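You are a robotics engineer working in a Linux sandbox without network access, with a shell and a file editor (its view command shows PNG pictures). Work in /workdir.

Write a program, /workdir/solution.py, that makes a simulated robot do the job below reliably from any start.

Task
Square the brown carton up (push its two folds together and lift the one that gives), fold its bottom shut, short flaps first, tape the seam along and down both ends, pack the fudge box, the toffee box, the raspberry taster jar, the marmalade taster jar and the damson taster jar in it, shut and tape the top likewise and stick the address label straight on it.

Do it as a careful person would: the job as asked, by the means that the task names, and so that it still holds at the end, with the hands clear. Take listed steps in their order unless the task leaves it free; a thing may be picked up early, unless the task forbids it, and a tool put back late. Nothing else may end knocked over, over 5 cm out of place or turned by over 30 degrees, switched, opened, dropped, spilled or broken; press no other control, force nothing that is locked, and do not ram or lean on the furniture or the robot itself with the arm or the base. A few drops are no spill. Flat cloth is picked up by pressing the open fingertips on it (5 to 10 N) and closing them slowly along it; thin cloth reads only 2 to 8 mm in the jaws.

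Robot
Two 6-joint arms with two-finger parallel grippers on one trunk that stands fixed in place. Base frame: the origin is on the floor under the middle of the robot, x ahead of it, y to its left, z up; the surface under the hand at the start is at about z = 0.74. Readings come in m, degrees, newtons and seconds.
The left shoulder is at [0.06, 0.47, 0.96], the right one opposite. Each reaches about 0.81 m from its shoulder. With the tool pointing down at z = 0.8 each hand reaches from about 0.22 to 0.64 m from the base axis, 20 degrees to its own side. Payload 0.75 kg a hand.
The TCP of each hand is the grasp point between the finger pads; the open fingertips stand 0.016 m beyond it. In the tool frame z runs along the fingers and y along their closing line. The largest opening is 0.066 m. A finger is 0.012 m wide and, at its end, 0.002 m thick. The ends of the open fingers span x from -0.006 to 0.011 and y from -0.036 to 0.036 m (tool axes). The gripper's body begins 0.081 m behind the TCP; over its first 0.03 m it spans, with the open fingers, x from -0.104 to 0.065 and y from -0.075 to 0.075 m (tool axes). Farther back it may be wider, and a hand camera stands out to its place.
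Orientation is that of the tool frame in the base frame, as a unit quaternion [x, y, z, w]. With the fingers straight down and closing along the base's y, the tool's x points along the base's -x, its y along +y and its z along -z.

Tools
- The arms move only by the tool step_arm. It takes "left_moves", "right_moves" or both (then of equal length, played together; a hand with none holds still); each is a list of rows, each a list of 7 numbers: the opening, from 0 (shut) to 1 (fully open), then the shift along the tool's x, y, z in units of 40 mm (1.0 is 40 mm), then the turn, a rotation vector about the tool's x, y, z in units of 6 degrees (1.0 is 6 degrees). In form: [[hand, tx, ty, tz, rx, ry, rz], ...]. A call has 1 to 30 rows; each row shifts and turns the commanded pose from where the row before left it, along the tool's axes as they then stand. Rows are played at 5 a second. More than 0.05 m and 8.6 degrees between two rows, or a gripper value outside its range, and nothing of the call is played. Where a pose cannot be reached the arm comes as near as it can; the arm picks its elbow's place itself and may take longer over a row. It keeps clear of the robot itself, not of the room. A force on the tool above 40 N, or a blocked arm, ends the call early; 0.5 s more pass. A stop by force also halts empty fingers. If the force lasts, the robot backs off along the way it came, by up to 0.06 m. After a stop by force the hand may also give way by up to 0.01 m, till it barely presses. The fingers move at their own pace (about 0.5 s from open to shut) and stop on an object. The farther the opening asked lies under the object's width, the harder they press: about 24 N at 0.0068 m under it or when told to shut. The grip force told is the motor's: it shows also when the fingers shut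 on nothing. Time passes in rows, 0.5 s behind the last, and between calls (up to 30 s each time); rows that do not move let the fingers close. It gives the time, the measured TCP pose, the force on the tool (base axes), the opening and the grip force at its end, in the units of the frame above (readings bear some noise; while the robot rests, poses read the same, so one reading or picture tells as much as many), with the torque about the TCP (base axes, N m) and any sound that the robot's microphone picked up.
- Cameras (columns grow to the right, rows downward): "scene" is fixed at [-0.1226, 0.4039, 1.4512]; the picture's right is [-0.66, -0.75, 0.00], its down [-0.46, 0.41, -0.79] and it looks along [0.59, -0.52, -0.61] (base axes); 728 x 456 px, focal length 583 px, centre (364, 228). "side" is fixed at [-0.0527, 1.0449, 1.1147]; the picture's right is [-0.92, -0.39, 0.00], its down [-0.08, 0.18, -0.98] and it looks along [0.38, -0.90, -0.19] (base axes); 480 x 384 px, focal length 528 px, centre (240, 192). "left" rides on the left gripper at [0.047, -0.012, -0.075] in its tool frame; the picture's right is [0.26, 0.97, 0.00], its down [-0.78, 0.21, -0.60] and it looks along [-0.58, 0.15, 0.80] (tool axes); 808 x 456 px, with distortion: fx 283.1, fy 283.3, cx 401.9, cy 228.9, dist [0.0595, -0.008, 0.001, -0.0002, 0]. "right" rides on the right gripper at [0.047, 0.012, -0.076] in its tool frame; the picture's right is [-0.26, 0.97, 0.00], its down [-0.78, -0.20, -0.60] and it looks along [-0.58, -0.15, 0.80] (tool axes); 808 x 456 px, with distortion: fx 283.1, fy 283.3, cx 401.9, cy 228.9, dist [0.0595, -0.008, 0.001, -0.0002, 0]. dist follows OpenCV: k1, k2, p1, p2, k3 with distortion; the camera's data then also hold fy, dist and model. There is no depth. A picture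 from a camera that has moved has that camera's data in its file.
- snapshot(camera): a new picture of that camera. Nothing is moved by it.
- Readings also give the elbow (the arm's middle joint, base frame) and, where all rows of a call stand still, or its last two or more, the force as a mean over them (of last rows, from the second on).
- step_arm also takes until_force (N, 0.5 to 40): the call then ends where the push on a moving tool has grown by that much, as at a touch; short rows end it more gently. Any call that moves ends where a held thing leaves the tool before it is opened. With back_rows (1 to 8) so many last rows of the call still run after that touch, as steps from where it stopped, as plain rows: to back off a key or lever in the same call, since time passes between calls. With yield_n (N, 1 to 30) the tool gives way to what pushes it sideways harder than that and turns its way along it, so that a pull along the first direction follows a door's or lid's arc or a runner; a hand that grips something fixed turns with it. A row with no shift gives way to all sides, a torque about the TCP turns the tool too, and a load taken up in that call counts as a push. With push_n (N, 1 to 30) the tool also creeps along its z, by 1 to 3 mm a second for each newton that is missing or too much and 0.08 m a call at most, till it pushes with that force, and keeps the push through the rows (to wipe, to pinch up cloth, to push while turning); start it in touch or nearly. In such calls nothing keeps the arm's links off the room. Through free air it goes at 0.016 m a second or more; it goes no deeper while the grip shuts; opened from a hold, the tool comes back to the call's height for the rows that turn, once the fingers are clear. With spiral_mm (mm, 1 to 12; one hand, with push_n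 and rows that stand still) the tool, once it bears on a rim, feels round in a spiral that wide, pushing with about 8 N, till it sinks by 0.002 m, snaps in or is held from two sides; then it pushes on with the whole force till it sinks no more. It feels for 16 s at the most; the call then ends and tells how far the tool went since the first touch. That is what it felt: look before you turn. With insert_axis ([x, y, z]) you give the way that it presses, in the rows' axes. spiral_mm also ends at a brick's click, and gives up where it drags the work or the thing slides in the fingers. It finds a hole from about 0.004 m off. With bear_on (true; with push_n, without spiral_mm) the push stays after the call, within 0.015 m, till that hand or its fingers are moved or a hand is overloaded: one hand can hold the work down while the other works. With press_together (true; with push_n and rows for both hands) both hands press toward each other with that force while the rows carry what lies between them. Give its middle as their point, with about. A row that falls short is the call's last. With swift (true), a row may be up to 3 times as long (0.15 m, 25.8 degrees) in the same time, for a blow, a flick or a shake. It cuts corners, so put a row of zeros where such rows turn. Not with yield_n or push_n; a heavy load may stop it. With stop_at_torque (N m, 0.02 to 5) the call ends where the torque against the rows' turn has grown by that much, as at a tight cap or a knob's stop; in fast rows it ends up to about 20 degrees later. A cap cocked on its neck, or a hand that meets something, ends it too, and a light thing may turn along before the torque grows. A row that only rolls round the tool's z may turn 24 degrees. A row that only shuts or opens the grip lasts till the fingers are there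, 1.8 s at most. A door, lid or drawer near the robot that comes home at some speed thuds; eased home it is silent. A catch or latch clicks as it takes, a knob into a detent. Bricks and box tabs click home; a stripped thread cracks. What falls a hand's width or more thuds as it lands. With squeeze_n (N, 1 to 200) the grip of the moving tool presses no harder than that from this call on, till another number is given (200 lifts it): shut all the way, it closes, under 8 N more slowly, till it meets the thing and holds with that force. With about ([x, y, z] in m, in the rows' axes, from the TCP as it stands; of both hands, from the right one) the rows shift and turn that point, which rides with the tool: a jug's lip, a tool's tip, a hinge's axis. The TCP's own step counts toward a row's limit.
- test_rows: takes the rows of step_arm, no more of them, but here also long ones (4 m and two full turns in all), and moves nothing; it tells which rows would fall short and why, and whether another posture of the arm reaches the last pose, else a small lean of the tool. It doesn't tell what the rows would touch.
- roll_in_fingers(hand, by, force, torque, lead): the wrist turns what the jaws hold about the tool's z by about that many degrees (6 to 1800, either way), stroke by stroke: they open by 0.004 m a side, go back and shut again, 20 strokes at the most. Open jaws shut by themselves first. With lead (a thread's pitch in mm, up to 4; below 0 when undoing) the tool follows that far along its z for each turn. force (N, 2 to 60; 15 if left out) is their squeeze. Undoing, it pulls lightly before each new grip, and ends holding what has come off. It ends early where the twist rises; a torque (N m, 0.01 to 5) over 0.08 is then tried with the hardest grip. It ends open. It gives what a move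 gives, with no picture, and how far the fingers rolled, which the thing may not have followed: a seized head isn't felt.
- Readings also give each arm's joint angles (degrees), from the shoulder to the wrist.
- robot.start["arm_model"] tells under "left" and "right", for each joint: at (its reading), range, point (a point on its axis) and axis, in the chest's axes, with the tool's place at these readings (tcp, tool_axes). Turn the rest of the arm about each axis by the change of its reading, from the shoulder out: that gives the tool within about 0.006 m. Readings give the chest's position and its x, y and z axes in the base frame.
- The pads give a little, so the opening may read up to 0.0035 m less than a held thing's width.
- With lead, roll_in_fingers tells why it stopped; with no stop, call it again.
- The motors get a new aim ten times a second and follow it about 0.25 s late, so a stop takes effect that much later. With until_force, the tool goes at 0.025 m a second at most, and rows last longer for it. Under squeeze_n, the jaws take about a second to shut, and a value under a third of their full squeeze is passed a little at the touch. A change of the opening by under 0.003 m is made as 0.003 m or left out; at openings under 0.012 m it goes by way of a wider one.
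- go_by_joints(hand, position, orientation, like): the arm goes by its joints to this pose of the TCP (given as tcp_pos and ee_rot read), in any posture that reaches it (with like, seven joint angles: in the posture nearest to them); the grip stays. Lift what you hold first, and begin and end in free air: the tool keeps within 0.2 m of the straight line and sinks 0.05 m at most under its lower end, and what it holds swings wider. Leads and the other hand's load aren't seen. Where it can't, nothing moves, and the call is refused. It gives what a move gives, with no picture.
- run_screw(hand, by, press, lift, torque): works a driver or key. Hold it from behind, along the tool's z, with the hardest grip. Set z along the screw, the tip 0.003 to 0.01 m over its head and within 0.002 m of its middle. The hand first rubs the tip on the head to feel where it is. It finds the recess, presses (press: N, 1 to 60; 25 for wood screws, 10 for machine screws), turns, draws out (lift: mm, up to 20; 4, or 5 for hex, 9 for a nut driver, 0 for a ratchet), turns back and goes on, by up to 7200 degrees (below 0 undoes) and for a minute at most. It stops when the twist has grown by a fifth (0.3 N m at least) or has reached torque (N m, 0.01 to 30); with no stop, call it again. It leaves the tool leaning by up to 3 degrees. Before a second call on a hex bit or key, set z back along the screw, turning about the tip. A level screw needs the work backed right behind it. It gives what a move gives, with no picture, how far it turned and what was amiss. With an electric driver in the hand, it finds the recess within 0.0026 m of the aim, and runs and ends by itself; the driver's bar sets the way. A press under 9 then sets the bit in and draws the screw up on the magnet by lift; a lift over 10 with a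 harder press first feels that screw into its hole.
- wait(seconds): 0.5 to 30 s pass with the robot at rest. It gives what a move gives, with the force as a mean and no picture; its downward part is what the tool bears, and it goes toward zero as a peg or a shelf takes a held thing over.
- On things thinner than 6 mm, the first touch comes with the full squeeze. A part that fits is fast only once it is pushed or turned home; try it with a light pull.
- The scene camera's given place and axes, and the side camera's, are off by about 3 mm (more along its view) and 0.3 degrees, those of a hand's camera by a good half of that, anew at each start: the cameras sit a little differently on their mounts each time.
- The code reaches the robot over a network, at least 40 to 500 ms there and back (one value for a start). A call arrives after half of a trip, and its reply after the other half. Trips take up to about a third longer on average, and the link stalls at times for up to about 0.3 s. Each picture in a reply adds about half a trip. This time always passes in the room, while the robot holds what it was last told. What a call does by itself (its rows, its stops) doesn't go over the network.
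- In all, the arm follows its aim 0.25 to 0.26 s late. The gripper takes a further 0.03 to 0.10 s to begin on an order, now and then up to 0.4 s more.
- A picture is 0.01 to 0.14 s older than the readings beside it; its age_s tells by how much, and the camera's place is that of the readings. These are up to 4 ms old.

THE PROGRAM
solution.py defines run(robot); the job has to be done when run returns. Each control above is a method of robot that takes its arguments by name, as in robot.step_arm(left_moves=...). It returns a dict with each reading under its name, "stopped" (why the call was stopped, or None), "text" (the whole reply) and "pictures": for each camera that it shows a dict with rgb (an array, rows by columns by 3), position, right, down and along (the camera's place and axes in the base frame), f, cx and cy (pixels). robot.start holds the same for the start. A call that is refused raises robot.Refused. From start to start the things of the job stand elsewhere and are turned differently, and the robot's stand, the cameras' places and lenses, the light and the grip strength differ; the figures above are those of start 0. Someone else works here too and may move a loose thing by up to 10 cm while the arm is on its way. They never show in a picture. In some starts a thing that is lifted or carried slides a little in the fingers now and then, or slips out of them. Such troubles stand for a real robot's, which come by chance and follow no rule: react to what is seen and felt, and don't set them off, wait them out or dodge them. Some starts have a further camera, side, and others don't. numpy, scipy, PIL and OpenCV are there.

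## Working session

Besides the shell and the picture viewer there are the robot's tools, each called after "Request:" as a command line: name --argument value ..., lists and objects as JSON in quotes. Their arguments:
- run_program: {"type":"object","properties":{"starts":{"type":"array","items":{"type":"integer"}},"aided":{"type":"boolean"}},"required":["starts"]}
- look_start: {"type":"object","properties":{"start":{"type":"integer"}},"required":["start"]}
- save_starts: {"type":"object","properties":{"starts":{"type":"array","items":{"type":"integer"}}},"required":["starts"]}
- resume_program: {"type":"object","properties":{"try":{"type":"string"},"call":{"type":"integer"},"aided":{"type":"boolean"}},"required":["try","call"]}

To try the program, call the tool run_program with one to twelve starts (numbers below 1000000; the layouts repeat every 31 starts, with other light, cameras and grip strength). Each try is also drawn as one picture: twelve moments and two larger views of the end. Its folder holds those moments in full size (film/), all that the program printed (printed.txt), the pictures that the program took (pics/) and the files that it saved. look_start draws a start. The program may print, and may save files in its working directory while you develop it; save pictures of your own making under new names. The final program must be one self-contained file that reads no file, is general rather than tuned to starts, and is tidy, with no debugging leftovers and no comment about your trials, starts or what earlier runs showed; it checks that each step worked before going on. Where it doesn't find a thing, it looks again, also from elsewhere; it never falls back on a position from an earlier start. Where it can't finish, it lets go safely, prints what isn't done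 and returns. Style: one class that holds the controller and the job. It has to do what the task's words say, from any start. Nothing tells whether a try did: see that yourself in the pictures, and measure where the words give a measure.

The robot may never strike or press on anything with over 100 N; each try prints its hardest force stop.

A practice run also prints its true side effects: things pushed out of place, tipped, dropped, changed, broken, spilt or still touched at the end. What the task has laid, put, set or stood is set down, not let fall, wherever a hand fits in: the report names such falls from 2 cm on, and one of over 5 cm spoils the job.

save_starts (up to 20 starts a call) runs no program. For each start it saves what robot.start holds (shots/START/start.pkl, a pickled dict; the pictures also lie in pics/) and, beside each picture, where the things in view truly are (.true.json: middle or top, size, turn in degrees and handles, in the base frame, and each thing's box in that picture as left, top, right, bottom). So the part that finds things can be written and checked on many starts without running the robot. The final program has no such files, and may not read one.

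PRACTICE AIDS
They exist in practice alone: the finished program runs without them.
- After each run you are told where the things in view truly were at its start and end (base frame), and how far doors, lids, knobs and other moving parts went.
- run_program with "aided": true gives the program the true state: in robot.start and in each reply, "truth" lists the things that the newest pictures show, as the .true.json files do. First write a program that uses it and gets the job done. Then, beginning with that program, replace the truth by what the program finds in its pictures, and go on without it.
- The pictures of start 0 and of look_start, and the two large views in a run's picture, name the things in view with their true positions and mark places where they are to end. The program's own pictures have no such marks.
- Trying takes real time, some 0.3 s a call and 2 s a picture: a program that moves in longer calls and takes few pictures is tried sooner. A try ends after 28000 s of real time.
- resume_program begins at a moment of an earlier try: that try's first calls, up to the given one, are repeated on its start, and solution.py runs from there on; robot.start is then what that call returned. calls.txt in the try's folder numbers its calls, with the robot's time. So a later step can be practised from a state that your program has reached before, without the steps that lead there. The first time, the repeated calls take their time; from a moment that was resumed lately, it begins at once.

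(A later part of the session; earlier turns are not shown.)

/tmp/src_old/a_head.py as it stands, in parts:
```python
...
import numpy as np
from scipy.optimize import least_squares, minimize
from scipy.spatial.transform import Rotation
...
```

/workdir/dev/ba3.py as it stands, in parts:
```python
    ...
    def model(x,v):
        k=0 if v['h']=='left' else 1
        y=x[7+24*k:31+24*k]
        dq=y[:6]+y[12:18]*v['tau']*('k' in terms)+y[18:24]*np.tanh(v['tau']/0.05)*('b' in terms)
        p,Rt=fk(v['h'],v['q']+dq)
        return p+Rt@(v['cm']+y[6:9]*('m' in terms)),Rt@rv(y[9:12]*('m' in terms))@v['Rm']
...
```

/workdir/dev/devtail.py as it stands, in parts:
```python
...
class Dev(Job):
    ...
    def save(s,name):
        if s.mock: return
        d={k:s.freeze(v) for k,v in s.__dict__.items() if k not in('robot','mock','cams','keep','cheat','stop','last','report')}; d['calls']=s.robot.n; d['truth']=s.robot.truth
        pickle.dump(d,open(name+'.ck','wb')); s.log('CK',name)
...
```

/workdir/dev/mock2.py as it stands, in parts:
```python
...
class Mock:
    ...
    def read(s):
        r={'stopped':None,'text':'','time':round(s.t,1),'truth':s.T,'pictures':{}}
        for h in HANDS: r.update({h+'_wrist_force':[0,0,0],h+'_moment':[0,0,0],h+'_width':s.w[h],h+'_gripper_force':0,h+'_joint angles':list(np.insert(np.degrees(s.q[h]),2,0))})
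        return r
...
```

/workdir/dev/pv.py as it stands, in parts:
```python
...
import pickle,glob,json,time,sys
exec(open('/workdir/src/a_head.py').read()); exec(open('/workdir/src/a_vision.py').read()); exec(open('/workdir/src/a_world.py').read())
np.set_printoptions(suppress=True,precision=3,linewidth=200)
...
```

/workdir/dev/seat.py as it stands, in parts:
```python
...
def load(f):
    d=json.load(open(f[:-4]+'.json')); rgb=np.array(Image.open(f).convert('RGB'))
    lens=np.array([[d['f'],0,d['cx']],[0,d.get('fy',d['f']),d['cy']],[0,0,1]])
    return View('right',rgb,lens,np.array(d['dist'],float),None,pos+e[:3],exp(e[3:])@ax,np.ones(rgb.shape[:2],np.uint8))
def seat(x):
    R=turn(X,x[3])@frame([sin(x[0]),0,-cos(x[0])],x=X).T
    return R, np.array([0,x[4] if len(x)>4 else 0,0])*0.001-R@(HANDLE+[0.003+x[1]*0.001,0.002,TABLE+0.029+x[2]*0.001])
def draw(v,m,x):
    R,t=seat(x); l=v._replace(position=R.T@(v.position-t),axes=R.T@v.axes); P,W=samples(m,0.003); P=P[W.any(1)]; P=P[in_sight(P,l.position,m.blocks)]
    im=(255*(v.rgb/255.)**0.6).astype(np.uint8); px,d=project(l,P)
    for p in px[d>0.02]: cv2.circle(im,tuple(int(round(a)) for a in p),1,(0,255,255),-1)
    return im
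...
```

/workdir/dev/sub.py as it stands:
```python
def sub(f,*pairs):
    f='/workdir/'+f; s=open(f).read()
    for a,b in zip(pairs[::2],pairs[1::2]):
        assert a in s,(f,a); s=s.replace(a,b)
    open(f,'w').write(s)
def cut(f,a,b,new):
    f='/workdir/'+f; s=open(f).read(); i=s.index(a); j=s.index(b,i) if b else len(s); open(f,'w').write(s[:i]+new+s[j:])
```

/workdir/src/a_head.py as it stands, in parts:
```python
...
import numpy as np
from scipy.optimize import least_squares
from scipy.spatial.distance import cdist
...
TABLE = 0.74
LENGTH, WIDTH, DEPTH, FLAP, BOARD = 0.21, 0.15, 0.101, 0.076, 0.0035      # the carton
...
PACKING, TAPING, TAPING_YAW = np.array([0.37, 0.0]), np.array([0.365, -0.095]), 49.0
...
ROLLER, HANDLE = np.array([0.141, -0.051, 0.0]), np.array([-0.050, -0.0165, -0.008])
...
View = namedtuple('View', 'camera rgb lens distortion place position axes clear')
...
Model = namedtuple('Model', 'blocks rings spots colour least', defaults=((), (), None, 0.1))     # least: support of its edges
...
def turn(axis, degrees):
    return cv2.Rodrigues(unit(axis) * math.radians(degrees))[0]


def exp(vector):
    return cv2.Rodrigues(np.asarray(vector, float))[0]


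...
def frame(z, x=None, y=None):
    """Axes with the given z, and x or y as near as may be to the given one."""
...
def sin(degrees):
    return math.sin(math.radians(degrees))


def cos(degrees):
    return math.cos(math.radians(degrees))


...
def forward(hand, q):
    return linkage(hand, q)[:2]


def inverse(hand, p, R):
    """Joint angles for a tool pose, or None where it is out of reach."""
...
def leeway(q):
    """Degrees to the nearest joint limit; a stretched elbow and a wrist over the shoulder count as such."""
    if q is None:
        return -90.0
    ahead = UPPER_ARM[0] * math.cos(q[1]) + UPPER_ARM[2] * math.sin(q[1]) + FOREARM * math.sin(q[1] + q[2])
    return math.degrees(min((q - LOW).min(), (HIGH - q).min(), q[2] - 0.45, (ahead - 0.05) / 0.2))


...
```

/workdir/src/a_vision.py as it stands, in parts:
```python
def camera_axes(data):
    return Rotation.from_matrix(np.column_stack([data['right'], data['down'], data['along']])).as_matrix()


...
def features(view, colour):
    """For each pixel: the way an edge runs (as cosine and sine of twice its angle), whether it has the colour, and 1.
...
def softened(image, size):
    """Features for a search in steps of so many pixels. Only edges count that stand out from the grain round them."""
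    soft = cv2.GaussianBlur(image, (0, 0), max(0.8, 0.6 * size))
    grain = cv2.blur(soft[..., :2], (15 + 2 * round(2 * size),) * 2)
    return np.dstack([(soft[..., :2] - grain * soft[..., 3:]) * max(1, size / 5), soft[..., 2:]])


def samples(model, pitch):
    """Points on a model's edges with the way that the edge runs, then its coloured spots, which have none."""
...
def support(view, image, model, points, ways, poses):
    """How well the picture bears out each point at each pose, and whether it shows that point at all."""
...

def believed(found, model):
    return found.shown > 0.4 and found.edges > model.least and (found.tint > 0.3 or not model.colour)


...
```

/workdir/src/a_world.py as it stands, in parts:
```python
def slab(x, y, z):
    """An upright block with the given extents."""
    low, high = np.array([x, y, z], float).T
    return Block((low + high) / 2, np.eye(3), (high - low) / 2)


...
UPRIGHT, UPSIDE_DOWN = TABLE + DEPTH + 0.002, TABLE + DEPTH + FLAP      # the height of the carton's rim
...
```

```bash
cd /workdir; export OMP_NUM_THREADS=1 OPENBLAS_NUM_THREADS=1; python3 - <<'EOF'
exec(open('dev/sub.py').read())
sub('src/a_head.py','from scipy.optimize import least_squares','from scipy.optimize import least_squares, minimize')
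sub('src/a_vision.py','''def believed(found, model):''','''def refine(views, model, placing, values, sizes, doubt=0.0):
    """The values, near those given, by which `placing` lays a model best on the pictures' edges; and its support.

    It makes a rotation and a shift of them. They are doubted as they grow."""
    points, ways = samples(model._replace(spots=()), 0.004)
    images = [features(view, None) for view in views]

    def cost(x, blurred):
        R, shift = placing(x)
        local = [view._replace(position=R.T @ (view.position - shift), axes=R.T @ view.axes) for view in views]
        borne, shown = sum(support(v, image, model, points, ways, np.zeros((1, 3))) for v, image in zip(local, blurred)).sum((1, 2))
        return np.sum(doubt * x * x) - borne / (shown + 10)
    for size in sizes:
        simplex = values + np.eye(len(values) + 1, len(values), -1) * math.sqrt(size)
        best = minimize(cost, values, ([softened(image, size) for image in images],), 'Nelder-Mead',
                        options=dict(initial_simplex=simplex, xatol=0.1, fatol=0.001))
        values = best.x
    return values, -best.fun


def believed(found, model):''')
EOF
cat > /tmp/t.py <<'EOF'
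import sys; sys.argv=['x']; sys.path.insert(0,'/workdir/dev')
from seat import *
np.set_printoptions(suppress=True,precision=1,linewidth=200)
c=pickle.load(open('/workdir/runs/067_start0/5_gun_taken.ck','rb'))
p,R=forward('right',np.radians(np.delete(c['reading']['right_joint angles'],2))+c['offset']['right'])
f='/workdir/runs/067_start0/pics/253_scene.png'; d=json.load(open(f[:-4]+'.json')); e=c['mount_error']['scene']
S=View('scene',np.array(Image.open(f).convert('RGB')),np.array([[d['f'],0,d['cx']],[0,d['f'],d['cy']],[0,0,1]]),np.zeros(5),None,R.T@(d['position']+e[:3]-p),R.T@exp(e[3:])@camera_axes(d),np.ones((456,728),np.uint8))
x,y,top=0.0353,0.0108,TABLE+0.0537
rings=[(x,y,top,0.0536),(x,y,top,0.0362)]; roller=[(0.1396,-0.0502,top+0.001,0.0105)]
H=[slab((-0.153,-0.0245),(-0.0248,-0.0042),(TABLE+0.036,TABLE+0.0425))]
ims=[]
for name,m in (('rings',Model([],rings+roller)),('all',Model(H,rings+roller))):
  for tag,V in (('067',[load('/workdir/runs/067_start0/pics/301_right.png')]),('058',[load('/workdir/runs/058_start0/pics/510_right.png')]),('scene',[S])):
    o=[refine(V,m,lambda x:seat(x+[45,0,0,0,0]),np.r_[p0,0,0,0,0.],(16,8,3) if tag!='scene' else (4,2,1),np.array([0,.001,.003,.002,.01])) for p0 in (-5,0,5)]
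    print(name,tag,[(round(float(s),2),(x+[45,0,0,0,0]).round(1).tolist()) for x,s in o]); b=max(o,key=lambda a:a[1])[0]+[45,0,0,0,0]; Rr,t=seat(b); print('    roller',(Rr@(ROLLER+[0.003,0.002,TABLE+0.029])+t)*1000)
    if name=='all': ims.append(draw(V[0],m,b))
ims[2]=cv2.resize(ims[2][100:252,440:690],(750,456)); Image.fromarray(np.hstack([ims[0][:,:560],ims[1][:,:560],ims[2]])).save('/workdir/pics/a.png')
EOF
python3 /tmp/t.py
```

```text
rings 067 [(0.29, [50.3, -2.5, -1.9, 0.8, -0.5]), (0.28, [50.4, -2.7, -1.7, 1.0, -0.6]), (0.3, [49.2, -2.2, -1.9, -0.3, -0.8])]
    roller [133.7  34.5 139.6]
rings 058 [(0.32, [40.0, -1.1, -2.8, 0.2, -1.5]), (0.32, [40.5, -0.6, -3.4, 0.1, -1.4]), (0.32, [40.1, -1.0, -2.9, 0.1, -1.5])]
    roller [153.8  32.7 115.5]
rings scene [(0.5, [49.3, -3.5, -0.7, 1.0, -0.0]), (0.5, [49.3, -3.5, -0.8, 1.0, -0.0]), (0.5, [49.4, -3.4, -0.8, 1.0, 0.0])]
    roller [133.4  32.  142.3]
all 067 [(0.36, [49.4, -2.0, -2.2, -0.0, -0.2]), (0.36, [49.4, -2.1, -2.1, 0.0, -0.2]), (0.36, [49.6, -2.1, -2.1, 0.1, -0.2])]
    roller [132.9  33.9 140.5]
all 058 [(0.31, [40.5, -0.7, -3.3, 0.6, -0.6]), (0.3, [38.8, -0.6, -3.6, -0.4, -0.1]), (0.31, [40.8, -0.3, -3.7, 0.6, -0.5])]
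    roller [152.4  32.8 116.4]
all scene [(0.32, [49.7, -3.2, -1.5, 1.0, 0.2]), (0.32, [49.8, -3.2, -1.6, 1.1, 0.2]), (0.32, [49.7, -3.2, -1.5, 1.0, 0.2])]
    roller [132.7  32.1 142.7]
```

View /workdir/pics/a.png

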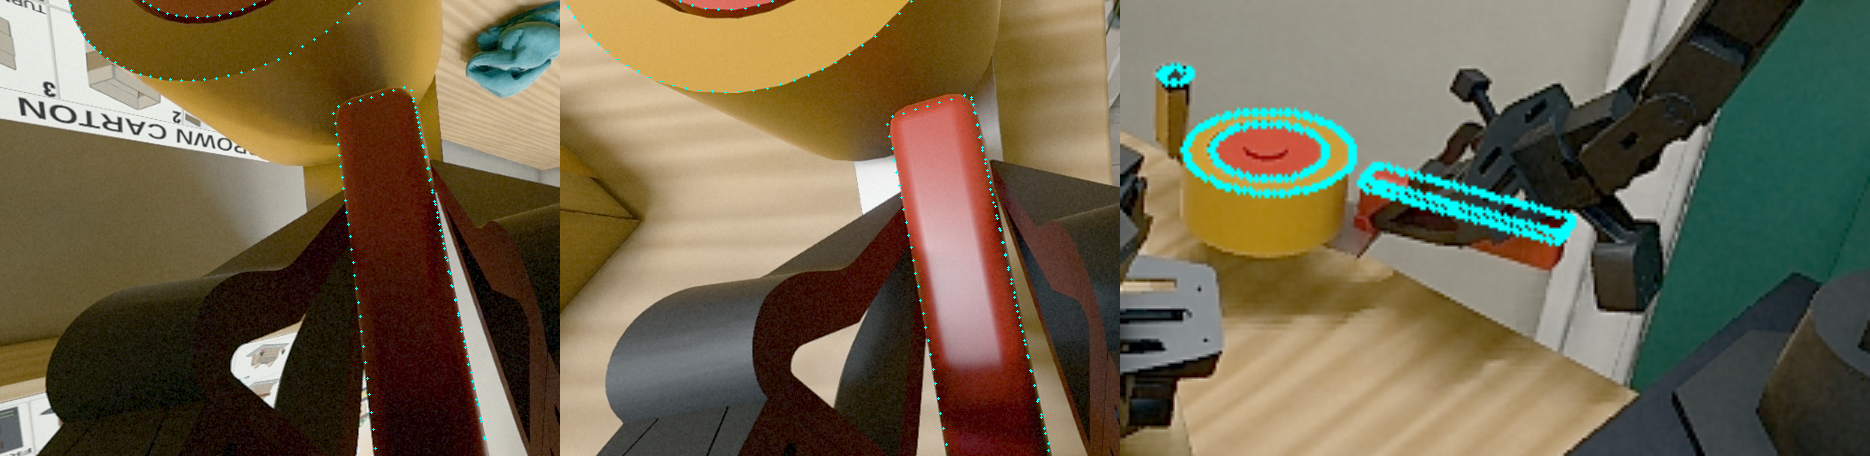

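```bash
cd /workdir; export OMP_NUM_THREADS=1 OPENBLAS_NUM_THREADS=1; cat > /tmp/t.py <<'EOF'
import glob
exec(''.join(open(f).read() for f in sorted(glob.glob('/workdir/src/a_*.py'))))
np.set_printoptions(suppress=True,precision=0,linewidth=200)
end=LENGTH/2+0.014
P=[(-end-0.04,-0.045,56),(-end,-0.05,57),(-end,-0.006,57),(-end-0.004,0.018,40),(-0.1,0.022,15),(-0.099,0.011,-10),(0,0.011,-10),(0.097,0.011,-10),(0.11,0.02,-25),(end+0.01,0.014,-48),(end,-0.004,-68),(end,-0.048,-62),(end+0.02,-0.02,-50),(end+0.035,0.04,-15),(0.1,0.08,0)]
def lw(piv,hx,c,yaw,z,tw=0):
    seat=turn(X,tw)@frame([sin(piv),0,-cos(piv)],x=X).T; con=seat@(ROLLER-[hx,-0.0165,-0.01]); o=[]
    for a,u,l in P:
        R=turn(Z,yaw)@turn(X,l)@np.column_stack([-Z,-Y,-X])@seat.T; q=inverse('right',np.r_[c,z]+turn(Z,yaw)@[0,a,u]-R@con,R); o.append(leeway(q))
    return np.array(o)
for piv,hx in ((41,-0.05),(49.5,-0.054)):
    for z in (UPSIDE_DOWN,UPRIGHT): print(piv,round(z,3),lw(piv,hx,TAPING,TAPING_YAW,z))
best=sorted(((min(lw(49.5,-0.054,np.array([x,y]),w,z).min() for z in (UPSIDE_DOWN,UPRIGHT)),x,y,w) for x in (0.365,0.38) for y in (-0.075,-0.085,-0.095,-0.105,-0.115) for w in (41,45,49,53)),reverse=True)
print([(round(float(a),1),x,y,w) for a,x,y,w in best[:10]])
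EOF
python3 /tmp/t.py
```

```text
41 0.917 [18. 23. 27. 40. 44. 28. 30. 37. 52. 37. 22. 24. 33. 49. 44.]
41 0.843 [11. 15. 20. 36. 35. 14. 17. 26. 43. 34. 17. 18. 29. 41. 30.]
49.5 0.917 [10. 18. 21. 33. 48. 42. 44. 50. 42. 23. 14. 18. 25. 36. 42.]
49.5 0.843 [ 5. 11. 15. 32. 44. 28. 31. 37. 50. 29. 10. 12. 23. 52. 43.]
[(8.0, 0.365, -0.115, 45), (7.9, 0.38, -0.115, 45), (4.9, 0.365, -0.085, 49), (4.8, 0.365, -0.095, 49), (4.7, 0.365, -0.105, 49), (4.5, 0.365, -0.115, 49), (4.4, 0.38, -0.105, 45), (2.1, 0.365, -0.105, 45), (-0.7, 0.38, -0.085, 49), (-0.8, 0.38, -0.095, 49)]
```

```bash
cd /workdir; export OMP_NUM_THREADS=1 OPENBLAS_NUM_THREADS=1; cat >> /tmp/t.py <<'EOF'
def qs(piv,hx,c,yaw,z,i,roll=0):
    seat=frame([sin(piv),0,-cos(piv)],x=X).T; con=seat@(ROLLER-[hx,-0.0165,-0.01]); a,u,l=P[i]
    R=turn(Z,yaw)@turn(X,l)@np.column_stack([-Z,-Y,-X])@turn(Y,roll)@seat.T; return np.degrees(inverse('right',np.r_[c,z]+turn(Z,yaw)@[0,a,u]-R@con,R))
for i in (0,1,10):
  for yaw in (46,49,52): print(i,yaw,qs(49.5,-0.054,TAPING,yaw,UPRIGHT,i),qs(41,-0.05,TAPING,yaw,UPRIGHT,i))
EOF
python3 /tmp/t.py | tail -9
```

```text
0 46 [ -4.  56.  57.  65.  84. -46.] [ -4.  51.  70.  73.  76. -55.]
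0 49 [ -2.  61.  46.  64.  87. -41.] [ -2.  55.  61.  72.  78. -51.]
0 52 [ -1.  69.  29.  64.  92. -34.] [ -1.  60.  51.  70.  81. -46.]
1 46 [ -1.  51.  69.  68.  79. -51.] [ -1.  47.  80.  77.  72. -60.]
1 49 [  0.  55.  61.  67.  82. -48.] [  0.  51.  73.  75.  75. -56.]
1 52 [  2.  60.  51.  65.  86. -44.] [  1.  54.  65.  73.  77. -53.]
10 46 [ 98.  63.  34. -72.  97.  25.] [ 99.  54.  55. -76.  87.  36.]
10 49 [100.  56.  48. -72.  93.  31.] [100.  49.  64. -77.  84.  40.]
10 52 [101.  51.  58. -72.  90.  35.] [101.  45.  72. -78.  82.  43.]
```

```bash
cd /workdir; export OMP_NUM_THREADS=1 OPENBLAS_NUM_THREADS=1; cat src/d_goods.py; cat src/i_pack.py
```

```text
    # ---------------------------------------------------------------- picking things up and setting them down

    @staticmethod
    def upright_aim(point, heading, tilt, grip):
        """Fingertips at a point with the jaws level; the tool leans toward its camera by the tilt."""
        R = turn(Z, heading) @ frame(-Z, x=-X) @ turn(Y, -tilt)
        return Aim(point - R @ [0.003, 0, TIP], R, grip)

    @staticmethod
    def finger_aim(hand, point, least=0, push=(0, 0, 0), grip=0.0):
        """Fingertips at a point, the tool leaning toward its shoulder by the least tilt, or as the reach needs."""
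        out = unit((point - shoulder(hand)) * [1, 1, 0])
        frames = [frame(out * sin(tilt) - Z * cos(tilt), x=-out - Z) for tilt in range(least, 61, 3)]
        aims = [Aim(point - R @ [0.003, 0, TIP], R, grip, push) for R in frames]
        return max(aims, key=lambda a: min(leeway(inverse(hand, a.p, a.R)), 12) - a.R[2, 2])

    @staticmethod
    def above(hand, aim, up):
        """Higher up, and leant toward the hand's shoulder as far as the reach needs."""
        axis = np.cross(Z, aim.p - shoulder(hand))
        aims = (shifted(aim, Z * up, R=turn(axis, -tilt) @ aim.R) for tilt in range(0, 40, 2))
        return next((a for a in aims if leeway(inverse(hand, a.p, a.R)) >= 4), shifted(aim, Z * up))

    @staticmethod
    def hover(aim):
        """Drawn back from an aim so that the hand's camera sees the place between the open fingers."""
        return shifted(aim, Z * 0.03 - aim.R[:, 2] * 0.045, grip=1.0)

    def ease(self, hand, aims, blocks):
        """How comfortably a hand takes the aims among the blocks, up to 1; below zero it cannot."""
        qs = [inverse(hand, aim.p, aim.R) for aim in aims]
        slack = min(map(leeway, qs))
        if slack < 2:
            return -1.0
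        return min(slack / 15, 1.0, *((self.clearance(hand, q, aim.grip, blocks) - 0.002) / 0.012 for q, aim in zip(qs, aims)))

    def grip_point(self, name, place):
        return np.r_[place, TABLE + self.underlay(name, place) + GOODS[name].size[2] - HOLD]

    def grasp(self, hand, name, place, yaw, tilts, blocks=None):
        """The easiest way for a hand to hold a thing that stands there."""
        good, now, options = GOODS[name], self.aim[hand].R, []
        for tilt, heading in itertools.product(tilts, range(-180, 180, 15) if good is JAR else (yaw, yaw + 180)):
            aim = self.upright_aim(self.grip_point(name, place), heading, tilt, 1.0)
            ease = self.ease(hand, [aim, shifted(aim, Z * 0.035), shifted(aim, Z * 0.07), self.hover(aim)], blocks or self.obstacles('table', name))
            options.append(Grasp(ease - 0.02 * np.linalg.norm(log(now.T @ aim.R)) - abs(tilt) / 400, hand, aim, heading, tilt))
        return max(options, key=lambda option: option.ease)

    def slot(self, name):
        return GOODS[name].slots[sum(GOODS[other] is GOODS[name] for other in self.packed)]

    def packing_grasp(self, name, place, yaw):
        """The easiest grasp with which a thing can go from there into the open carton."""
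        blocks = self.obstacles('table', name)
        if self.keep_out:
            blocks += [moved(block, PACKING, 0, 0.008) for block in carton_model(UPRIGHT, FLARED).blocks]
        return max((self.grasp(h, name, place, yaw, [self.slot(name).tilt], blocks) for h in HANDS), key=lambda grasp: grasp.ease)

    def free_at(self, name, places, yaw, margin, blocks):
        """Whether a thing at each of the places would be that far from all the blocks."""
        good = GOODS[name]
        ends = np.outer(np.linspace(-0.5, 0.5, 3), turn(Z, yaw)[:, 0]) * (good.size[0] - good.size[1])
        points = np.c_[places, np.full(len(places), TABLE + 0.005)][:, None] + ends
        return gap(points.reshape(-1, 3), blocks).reshape(-1, 3).min(1) > good.size[1] * (0.5 if good is JAR else 0.62) + margin

    def in_the_way(self, name):
        place, yaw = self.places[name]
        return bool(self.keep_out) and not self.free_at(name, place[None], yaw, -0.004, self.keep_out)[0]

    def spots(self, name, hand, yaw, margin):
        """Places for a thing near the hand, on bare table or on the flat carton, the handiest first."""
        spots = GRID[::2, ::2][self.room[::2, ::2] > GOODS[name].size[0] / 2 + 0.02][:, :2]
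        reach = np.linalg.norm(spots - shoulder(hand)[:2], axis=1)
        good = self.free_at(name, spots, yaw, margin, self.blocks['carton']) | self.on_flat(spots, 0.06)
        good &= self.free_at(name, spots, yaw, margin, self.obstacles('table', 'carton', name)) & (reach < 0.72) & (reach > 0.24)
        cost = np.linalg.norm(spots - self.places[name][0], axis=1) + np.maximum(reach - 0.45, 0) * 1.5
        return spots[good][np.argsort(cost[good])]

    def worth(self, name, place, yaw):
        """4 where a thing can wait to be packed, 3 where the left hand, which has more room, can take it,
        2 where the right hand can, and 1 where that can at least touch it."""
        off = not self.keep_out or self.free_at(name, place[None], yaw, 0.008, self.keep_out)[0]
        if off and self.packing_grasp(name, place, yaw).ease > 0.45:
            return 4
        near = np.linalg.norm(place - shoulder('right')[:2]) < 0.68
        return next((worth for worth, h in zip((3, 2), HANDS) if self.grasp(h, name, place, yaw, TILTS).ease > 0.35), int(near))

    def pick(self, name, hand, tilt):
        for _ in range(4):
            grasp = self.grasp(hand, name, *self.places[name], [tilt])
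            self.check(grasp.ease > 0, f'the {name} cannot be taken where it is')
            self.travel(**{hand: self.hover(grasp.aim)})
            if self.locate(name, hand, from_here=True) < 0.015:
                break
        else:
            raise Mishap(f'the {name} does not stay where it is')
        place, yaw = self.places[name]
        askew = 0 if GOODS[name] is JAR else (yaw - grasp.heading + 90) % 180 - 90
        aim = self.upright_aim(self.grip_point(name, place), grasp.heading + askew, tilt, 1.0)
        self.travel(**{hand: self.hover(aim)})
        self.move(0.1, **{hand: shifted(aim, Z * 0.025)})
        self.settle(hand, within=0.003)
        self.move(0.06, **{hand: aim})
        self.settle(hand, within=0.002)
        self.follow({hand: [aim._replace(grip=0.0)] * 6}, squeeze_n=GOODS[name].squeeze)
        self.check_hold(hand, name)
        thing = self.blocks[name][0]
        self.load[hand] = (shell(*np.outer(thing.half, [-1, 1])) @ thing.R.T + thing.centre - aim.p) @ aim.R
        self.held[hand] = name
        self.move(0.1, **{hand: shifted(self.aim[hand], Z * 0.07)})
        self.check_hold(hand, name)
        self.mark('picked')

    def check_hold(self, hand, name):
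        self.check(abs(self.width(hand) - GOODS[name].size[1]) < 0.006, f'the {name} is not in the fingers')

    def put(self, hand, aim, approach):
        """Sets down what the hand holds, by way of the aims given, and goes back the same way."""
        self.travel(**{hand: approach[0]})
        self.settle(hand, within=0.003)
        self.check_hold(hand, self.held[hand])
        self.move(0.08, **{hand: [*approach[1:], shifted(aim, Z * 0.012)]})
        self.settle(hand, within=0.002)
        self.move(0.04, hold=1, **{hand: aim})
        self.mark('set')
        opening = min(1.0, self.width(hand) / SPAN + 0.17)
        self.let_go(hand, opening)
        self.move(0.1, **{hand: [a._replace(grip=opening) for a in (shifted(aim, -aim.R[:, 2] * 0.02), *approach[::-1])]})

    def let_go(self, hand, opening):
        self.grip(hand, opening, squeeze_n=200)
        self.held[hand], self.load[hand], self.contact[hand] = None, np.empty((0, 3)), Z * TIP

    def carry(self, name, worth):
        """Takes a thing to a spot of that worth; tells whether there was a way to."""
        for hand in HANDS:
            ease, _, _, _, tilt = self.grasp(hand, name, *self.places[name], TILTS)
            for yaw in (0, 45, 90, -45)[:(ease > 0.1) * (1 if GOODS[name] is JAR else 4)]:
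                spots = self.spots(name, hand, yaw, 0.03 if worth == 4 else 0.015)
                if worth == 4 and self.keep_out:
                    spots = spots[self.free_at(name, spots, yaw, 0.008, self.keep_out)]
                for spot in spots[:40 if worth == 4 else None]:
                    down = self.grasp(hand, name, spot, yaw, [tilt])
                    if down.ease > 0.4 and self.worth(name, spot, yaw) >= worth:
                        self.pick(name, hand, tilt)
                        self.put(hand, down.aim._replace(grip=0.0), [shifted(down.aim, Z * 0.07, grip=0.0)])
                        self.record(name, spot, yaw)
                        return True
        return False

    def drag_aims(self, name, hand, goal):
        """The easiest way for a fingertip on a box to take it to the goal: its ease and its aims."""
        (start, yaw), (length, _, height) = self.places[name], GOODS[name].size
        along = turn(Z, yaw)[:2, 0]
        end = along * (length / 2 - 0.017) * np.sign(along @ (goal - start))
        ways = [[self.finger_aim(hand, np.r_[start + end * off + (goal - start) * t, TABLE + height], tilt) for t in np.linspace(0, 1, 4)]
                for off in (0, 1) for tilt in (0, 24, 39)]
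        return max(((min(0.5, self.ease(hand, [self.hover(aims[0]), *aims], self.obstacles('table', name))), aims) for aims in ways),
                   key=lambda option: option[0])

    def drag(self, name, worth):
        """Draws a box to a spot of that worth under a fingertip; tells whether there was a way to."""
        (place, yaw), blocks = self.places[name], self.obstacles('table', name)
        if GOODS[name] is JAR or self.on_flat(place):
            return False
        options = [(np.linalg.norm(spot - place), h, spot) for h in HANDS for spot in self.spots(name, h, yaw, 0.008)]
        for far, hand, spot in sorted(options, key=lambda option: option[0]):
            if (0.015 < far < 0.25 and self.free_at(name, np.linspace(place, spot, 12)[2:], yaw, -0.002, blocks).all()
                    and self.worth(name, spot, yaw) >= worth and self.drag_aims(name, hand, spot)[0] > 0):
                break
        else:
            return False
        self.travel(**{hand: self.hover(self.drag_aims(name, hand, spot)[1][0])})
        if self.locate(name, hand, from_here=True) < 0.01:
            aims = self.drag_aims(name, hand, spot)[1]
            self.travel(**{hand: shifted(aims[0], Z * 0.03)})
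            self.settle(hand, within=0.003)
            self.move(0.05, **{hand: [aims[0], *(aim._replace(push=-Z * 4) for aim in aims), aims[-1]]})
            self.move(**{hand: [shifted(aims[-1], Z * 0.02), self.hover(aims[-1])]})
            self.record(name, spot, yaw)
            self.locate(name, hand, from_here=True)
        return True

    def arrange(self, amiss):
        """Moves things until none is amiss, or none of those that are can be moved."""
        for _ in range(16):
            names = sorted(filter(amiss, self.unpacked()), key=lambda name: self.places[name][0][0] - self.places[name][0][1])
            now = {name: min(3, self.worth(name, *self.places[name])) for name in names}
            try:
                if not any(shift(name, worth) for worth in (4, 3, 2, 1) for shift in (self.carry, self.drag) for name in names if worth > now[name]):
                    return
            except Mishap as mishap:
                self.recover(mishap)

    def unpacked(self):
        return [name for name in GOODS if name not in self.packed]

    def hard_to_pack(self, name):
        return self.in_the_way(name) or self.packing_grasp(name, *self.places[name]).ease < 0.25

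    # ---------------------------------------------------------------- packing

    def pack_next(self):
        """The boxes go in first. The hand enters midway between the short flaps and leans to bring a box to the end."""
        due = [name for name in self.unpacked() if GOODS[name] is not JAR] or self.unpacked()
        if all(map(self.hard_to_pack, due)):
            self.arrange(lambda name: name in due and all(map(self.hard_to_pack, due)))
        self.locate_carton()
        grasps = {name: self.packing_grasp(name, *self.places[name]) for name in due}
        name = max(due, key=lambda name: grasps[name].ease)
        hand, (along, across, tilt, lean), (_, width, height) = grasps[name].hand, self.slot(name), GOODS[name].size
        self.pick(name, hand, tilt)
        middle = self.upright_aim(self.on_carton(0, across, -0.035), self.yaw, tilt, 0.0)
        R = turn(self.way(0, 1, 0), lean) @ middle.R
        tips = self.on_carton(along, across, FLOOR + (height - HOLD) * cos(lean) + width / 2 * abs(sin(lean)))
        self.put(hand, Aim(tips - R @ [0.003, 0, TIP], R, 0.0), [self.above(hand, middle, up) for up in (0.14, 0.09, 0.04, 0)])
        self.packed.append(name)
        del self.blocks[name]
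        self.mark('packed')
```

```bash
cd /workdir; cat src/h_turn.py src/j_label.py; cat dev/mock2.py dev/all.sh
```

```text
    # ---------------------------------------------------------------- turning the carton

    def square_on(self):
        """Turns the standing carton until its short walls face the hands, and pushes it to where it is turned over."""
        wall, steep = self.rim - Z * 0.06, (56, 50)
        self.travel(**self.clamp_aims(wall + Z * 0.03, self.yaw, 0, steep, 0.04))
        self.move(0.08, **self.clamp_aims(wall, self.yaw, 0, steep, 0.012))
        self.sweep(0.08, [self.clamp_aims(wall, yaw, 0, steep, force=3) for yaw in (self.yaw, *np.linspace(self.yaw, 0, 6))], hold=1)
        wall[1] = self.turning[1]
        self.move(0.08, hold=1, **self.clamp_aims(wall, 0, 0, steep, force=3))
        self.sweep(0.08, [self.clamp_aims(wall, 0, 0, steep), self.clamp_aims(wall + Z * 0.02, 0, 0, steep, 0.04)])
        self.record_carton(wall + Z * 0.06, 0)
        self.mark('square on')

    def turn_over(self):
        """Clamps the taped carton by its short walls, rolls it in the air and sets it down for packing."""
        wall, yaw, high = self.rim - Z * 0.068, self.yaw, 0.905
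        aloft, down = np.r_[PACKING + (self.turning - PACKING) / 2, high], np.r_[PACKING, TABLE + 0.071]
        self.travel(**self.clamp_aims(wall + Z * 0.02, yaw, 180, (-8, -8), 0.04))
        self.move(0.08, **self.clamp_aims(wall, yaw, 180, (-8, -8), 0.012))
        self.settle(*HANDS)
        self.sweep(0.04, [self.clamp_aims(wall, yaw, 180, (-8, -8), force=force) for force in (0, 11)], hold=1)
        self.check_clamp()
        self.mark('clamped')
        self.sweep(0.08, [self.clamp_aims(wall + Z * 0.03, yaw, 180, (-4, -4), force=11), self.clamp_aims(aloft, 0, 180, force=11)])
        self.mark('aloft')
        self.sweep(0.08, [self.clamp_aims(aloft, 0, pitch, force=11) for pitch in (135, 90, 45, 0)])
        self.mark('rolled')
        self.move(0.08, **self.clamp_aims(down + Z * 0.015, 0, 0, (6, 6), force=11))
        self.settle(*HANDS)
        self.move(0.03, hold=1, **self.clamp_aims(down, 0, 0, (8, 8), force=11))
        self.mark('down')
        self.sweep(0.05, [self.clamp_aims(down, 0, 0, (8, 8)), self.clamp_aims(down + Z * 0.02, 0, 0, (15, 15), 0.035)])
        self.record_carton(np.r_[PACKING, UPRIGHT], 0, **dict.fromkeys(FLAPS, 0))
        self.keep_out = []
        self.mark('upright')

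    def astride(self, angle, inner, force=0.0):
        """A hand astride each long flap; the pad of its inner finger bends it out, or that of the outer one in."""
        aims = {}
        for h, flap in (('left', 'far'), ('right', 'near')):
            R, out = self.tool(0, SIDE[h] * 33, -SIDE[h] * 90), turn(Z, self.yaw) @ FLAPS[flap][0]
            on_edge = angle > 0 if inner else angle < 0
            point, normal = self.on_flap(flap, angle, FLAP if on_edge else 0.06, SIDE[h] * 0.018)
            point = point - normal * BOARD * inner + R[:, 2] * (FLAP - 0.06) * on_edge
            side = np.sign(R[:, 1] @ out) * (-1 if inner else 1)
            aims[h] = Aim(point - R @ [0.003, side * 0.6 * SPAN / 2, TIP], R, 0.6, normal * force * (1 if inner else -1))
        return aims

    def flare(self):
        """Folds both long flaps out of the hands' way."""
        self.travel(**{h: shifted(a, Z * 0.05) for h, a in self.astride(13, True).items()})
        self.move(0.08, **self.astride(13, True))
        self.settle(*HANDS)
        self.mark('astride')
        self.sweep(0.05, [self.astride(0, True), *[self.astride(a, True, 5) for a in np.linspace(-15, -45, 3)]])
        self.mark('half')
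        self.sweep(0.05, [self.astride(a, True, 5) for a in np.linspace(-60, -85, 3)], hold=3)
        self.mark('out')
        self.sweep(0.08, [self.astride(-65, True), self.astride(-35, True)])
        self.move(**{h: shifted(self.aim[h], Z * 0.05) for h in HANDS})
        self.record_carton(self.rim, self.yaw, **FLARED)
        self.mark('flared')

    def unflare(self):
        self.travel(**{h: shifted(a, Z * 0.05) for h, a in self.astride(-62, False).items()})
        self.move(0.08, **{h: shifted(a, (a.p - self.rim) * [0.08, 0.08, 0]) for h, a in self.astride(-50, False).items()})
        self.mark('outside')
        self.sweep(0.05, [self.astride(-45, False), *[self.astride(a, False, 4) for a in np.linspace(-30, 24, 5)]], hold=2)
        self.mark('in')
        self.sweep(0.08, [self.astride(15, False), self.long_flaps(0.6)])
        self.record_carton(self.rim, self.yaw, far=0, near=0)
        self.mark('unflared')

    def long_flaps(self, grip):
        return {h: self.pinch_aim(flap, 0, 0.055, SIDE[h] * 0.018, self.tool(0, SIDE[h] * 33, -SIDE[h] * 90), grip)
                for h, flap in (('left', 'far'), ('right', 'near'))}

    def straddle(self):
        self.travel(**{h: shifted(aim, Z * 0.05) for h, aim in self.long_flaps(0.8).items()})
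        self.settle(*HANDS, within=0.003)
        self.move(0.08, **self.long_flaps(0.8))

    def shift_carton(self):
        """With a hand astride each long flap, draws the carton to where the gun reaches its seam."""
        start, first, poses = self.rim, self.yaw, []
        self.settle(*HANDS)
        self.move(hold=3, **self.long_flaps(0.0))
        self.mark('gripped')
        for t in np.linspace(0, 1, 7):
            self.rim, self.yaw = start + np.r_[TAPING - start[:2], 0] * t, first + (TAPING_YAW - first) * t
            poses.append(self.long_flaps(0.0))
        self.sweep(0.08, [{h: shifted(a, Z * 0.003) for h, a in pose.items()} for pose in poses] + poses[-1:])
        self.settle(*HANDS)
        self.move(hold=2, **self.long_flaps(0.6))
        self.move(**{h: shifted(self.aim[h], Z * 0.05) for h in HANDS})
        self.record_carton(self.rim, self.yaw)
        self.mark('shifted')

    # ---------------------------------------------------------------- the label

    @staticmethod
    def label_aim(bend, yaw, grip, swing, side):
        """The left hand on the label's near third, which it turns up; `bend` is where that third ends."""
        along = turn(Z, yaw) @ frame([cos(30), 0, -sin(30)], x=Y)
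        R = along @ turn(Y, swing) @ np.diag([side, side, 1])
        return Aim(bend - along[:, 2] * 0.018 - R @ [0.003, 0, TIP], R, grip)

    def peel_aims(self, swing, side):
        """Before the label, at it, and drawing it off."""
        place, yaw = self.places['label']
        along = turn(Z, yaw) @ X
        at = self.label_aim(np.r_[place, FEEDER - 0.003] - along * LABEL[0] / 6, yaw, 0.55, swing, side)
        return [shifted(at, Z * 0.05 - along * 0.045), shifted(at, Z * 0.004 - along * 0.03), at,
                *(shifted(at, Z * up - along * back, grip=0.0) for back, up in ((0.02, 0.02), (0.05, 0.06), (0.07, 0.11)))]

    def lay_aims(self, swing, side):
        """The hanging label comes down on the far flap, then sinks flat about its far edge; last, the hand draws back."""
        free, slopes = LABEL[0] * 2 / 3, np.linspace(47, 0, 5)
        bends = [self.on_carton(free * cos(slope) - LABEL[0] / 2, 0.036, 0.003 + free * sin(slope)) for slope in slopes]
        aims = [self.label_aim(bend, self.yaw - 90, 0.0, swing, side) for bend in (bends[0] + Z * 0.04, *bends)]
        return [*aims, shifted(aims[-1], aims[-1].R[:, 2] * [-0.055, -0.055, -0.03], grip=0.25)]

    def label_ease(self, swing, side):
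        ease = min(self.ease('left', self.peel_aims(swing, side), self.obstacles('label')),
                   self.ease('left', self.lay_aims(swing, side), self.obstacles('carton')), 0.7)
        return ease - abs(swing) / 250 + side / 20

    def make_room(self):
        """Pushes the carton away from the label as far as the left hand needs to take that."""
        rim, options = self.rim, []
        for way in (0, 0.03, 0.05, 0.07):
            self.record_carton(rim - self.way(0, way, 0), self.yaw)
            options += [(self.label_ease(*swing) - way * 3, way) for swing in SWINGS]
        self.record_carton(rim, self.yaw)
        way, touch = max(options)[1], self.push_aim('far', 0, -0.03, 0, self.tool(25, 20, 0), 1.0)
        if way:
            self.travel(left=shifted(touch, self.way(0, 0.02, 0.06)))
            self.move(0.06, hold=1, left=[shifted(touch, self.way(0, 0.015, 0)), touch, shifted(touch, -self.way(0, way, 0), push=-self.way(0, 4, 0))])
            self.move(left=[shifted(touch, self.way(0, 0.02 - way, up)) for up in (0, 0.06)])
            self.record_carton(rim - self.way(0, way, 0), self.yaw)
            self.locate_carton()
            self.debug('DBG nudged', way)

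    def press_label(self, along, force=0.0, up=0.0):
        R = self.tool(0, -15, 90)
        return Aim(self.on_carton(along, 0.036, 0.002 + up) - R @ [0.003, 0, TIP], R, 0.7, -Z * force)

    def stick_label(self):
        self.locate('label', 'left')
        self.locate_carton()
        self.make_room()
        swing, side = max(SWINGS, key=lambda swing: self.label_ease(*swing))
        self.debug('swing', swing, side, round(self.label_ease(swing, side), 2))
        above, before, at, *peel = self.peel_aims(swing, side)
        self.travel(left=above)
        self.move(0.08, left=before)
        self.settle('left')
        self.move(0.05, left=at)
        self.settle('left')
        self.mark('at label')
        self.grip('left', 0)
        self.held['left'] = 'address label'
        self.load['left'] = shell((-0.04, 0.04), (-0.03, 0.03), (TIP, 0.11), 0.04)
        self.move(0.04, left=peel)
        self.mark('peeled')
        above, *laying, back = self.lay_aims(swing, side)
        self.travel(left=above)
        self.settle('left')
        self.move(0.04, left=laying)
        self.settle('left')
        self.load['left'] = np.empty((0, 3))
        self.mark('laid')
        self.travel(right=self.press_label(-0.038, up=0.04))
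        for along in (-0.038, -0.005):
            self.move(0.05, hold=2, right=[self.press_label(along, up=0.015), self.press_label(along), self.press_label(along, 8)])
            if along < -0.01:
                self.move(0.05, right=[self.press_label(along), self.press_label(along, up=0.015)])
        self.let_go('left', 0.25)
        self.move(0.03, left=back)
        self.travel(left=self.rest_aim('left'))
        self.move(0.05, hold=2, right=[self.press_label(*stop) for stop in ((-0.005,), (-0.005, 0, 0.012), (0.04, 0, 0.012), (0.04,), (0.04, 8))])
        self.move(0.08, right=[self.press_label(0.04), self.press_label(0.04, up=0.06)])
        self.mark('labelled')
"""kinematic dry run of solution.py"""
import sys,os,pickle,runpy,glob,json,io,contextlib; sys.path.insert(0,'/workdir/dev')
import numpy as np
G=runpy.run_path('/workdir/solution.py'); fw,inv,exp,HANDS=G['forward'],G['inverse'],G['exp'],G['HANDS']
class Mock:
    mock=True
    class Refused(Exception): pass
    def __init__(s,i):
        s.start=pickle.load(open(f'/workdir/shots/{i}/start.pkl','rb')); s.t=0; s.n=0; s.i=i; s.near={}
        s.T=[t for f in glob.glob(f'/workdir/shots/{i}/pics/*.true.json') for t in json.load(open(f))['things']]; s.start['truth']=s.T
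        s.q={h:np.radians(np.delete(s.start[h+'_joint angles'],2)) for h in HANDS}; s.w={h:0.0659 for h in HANDS}
    def set(s,q,aim): s.q=dict(q); s.T=[]
    def read(s):
        r={'stopped':None,'text':'','time':round(s.t,1),'truth':s.T,'pictures':{}}
        for h in HANDS: r.update({h+'_wrist_force':[0,0,0],h+'_moment':[0,0,0],h+'_width':s.w[h],h+'_gripper_force':0,h+'_joint angles':list(np.insert(np.degrees(s.q[h]),2,0))})
        return r
    def step_arm(s,**kw):
        s.n+=1
        for h in HANDS:
            rows=kw.get(h+'_moves') or []; assert len(rows)<=30
            for row in rows:
                p,R=fw(h,s.q[h]); t=np.array(row[1:4])*0.04; w=np.radians(row[4:7])*6
                assert np.linalg.norm(t)<=0.05 and np.degrees(np.linalg.norm(w))<=8.6 and 0<=row[0]<=1,('row too long',row)
                q=inv(h,p+R@t,R@exp(w))
                if G['leeway'](q)<-2: s.near.setdefault((s.job.stage,s.job.tag,h[0],'LIMIT'),-1)
                elif np.abs(q-s.q[h]).max()>0.5: s.near.setdefault((s.job.stage,s.job.tag,h[0],'JUMP'),-1)
                if q is not None: s.q[h]=q
                s.w[h]=row[0]*0.0659
        j=s.job; aq={h:inv(h,*j.aim[h][:2]) for h in HANDS}
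        if all(q is not None for q in aq.values()):
            def near(h,n,d):
                if d<0.002: k=(j.stage,j.tag,h[0],n[:6]); s.near[k]=min(s.near.get(k,1),round(d*1000))
            near('both','arms',j.apart('left',aq['left'],aq['right'])+0.02)
            for h in HANDS:
                for n,b in j.blocks.items():
                    if n not in('table','carton','leaflet',*j.held.values()) and np.linalg.norm(b[0].centre[:2]-j.aim[h].p[:2])>(0.04 if n in G['GOODS'] else 0) and not(n=='label' and j.stage==11) and not (n=='tape gun' and j.stage in(5,10)): near(h,n,j.clearance(h,aq[h],j.aim[h].grip,b))
        s.t+=0.7+0.2*max(len(kw.get(h+'_moves') or []) for h in HANDS); return s.read()
    def wait(s,seconds): return s.read()
    def snapshot(s,camera): return {'pictures':{camera:s.start['pictures'].get(camera)},'truth':s.T,'text':'','stopped':None}
os.chdir('/tmp'); verbose=sys.argv[1]=='-v'
for i in map(int,sys.argv[1+verbose:]):
    buf=io.StringIO(); m=Mock(i)
    with contextlib.redirect_stdout(buf): G['run'](m)
    L=buf.getvalue().split('\n')
    if verbose: print('\n'.join(L))
    print(i,L[-2][:60],round(m.t),'s',*[l.split(' ',2)[2] for l in L if any(k in l for k in('dragged','WARN','DBG','swing'))],'carries',sum('carried' in l for l in L),*[f"{k[0]}/{k[1]}/{k[2]}/{k[3]}{v}" for k,v in m.near.items()],flush=True)
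cd /workdir; python3 dev/mock2.py $(seq 0 2 30) > /tmp/m0 2>&1 & python3 dev/mock2.py $(seq 1 2 30) > /tmp/m1 2>&1; wait; cat /tmp/m0 /tmp/m1 | sort -n | cut -c1-330
```

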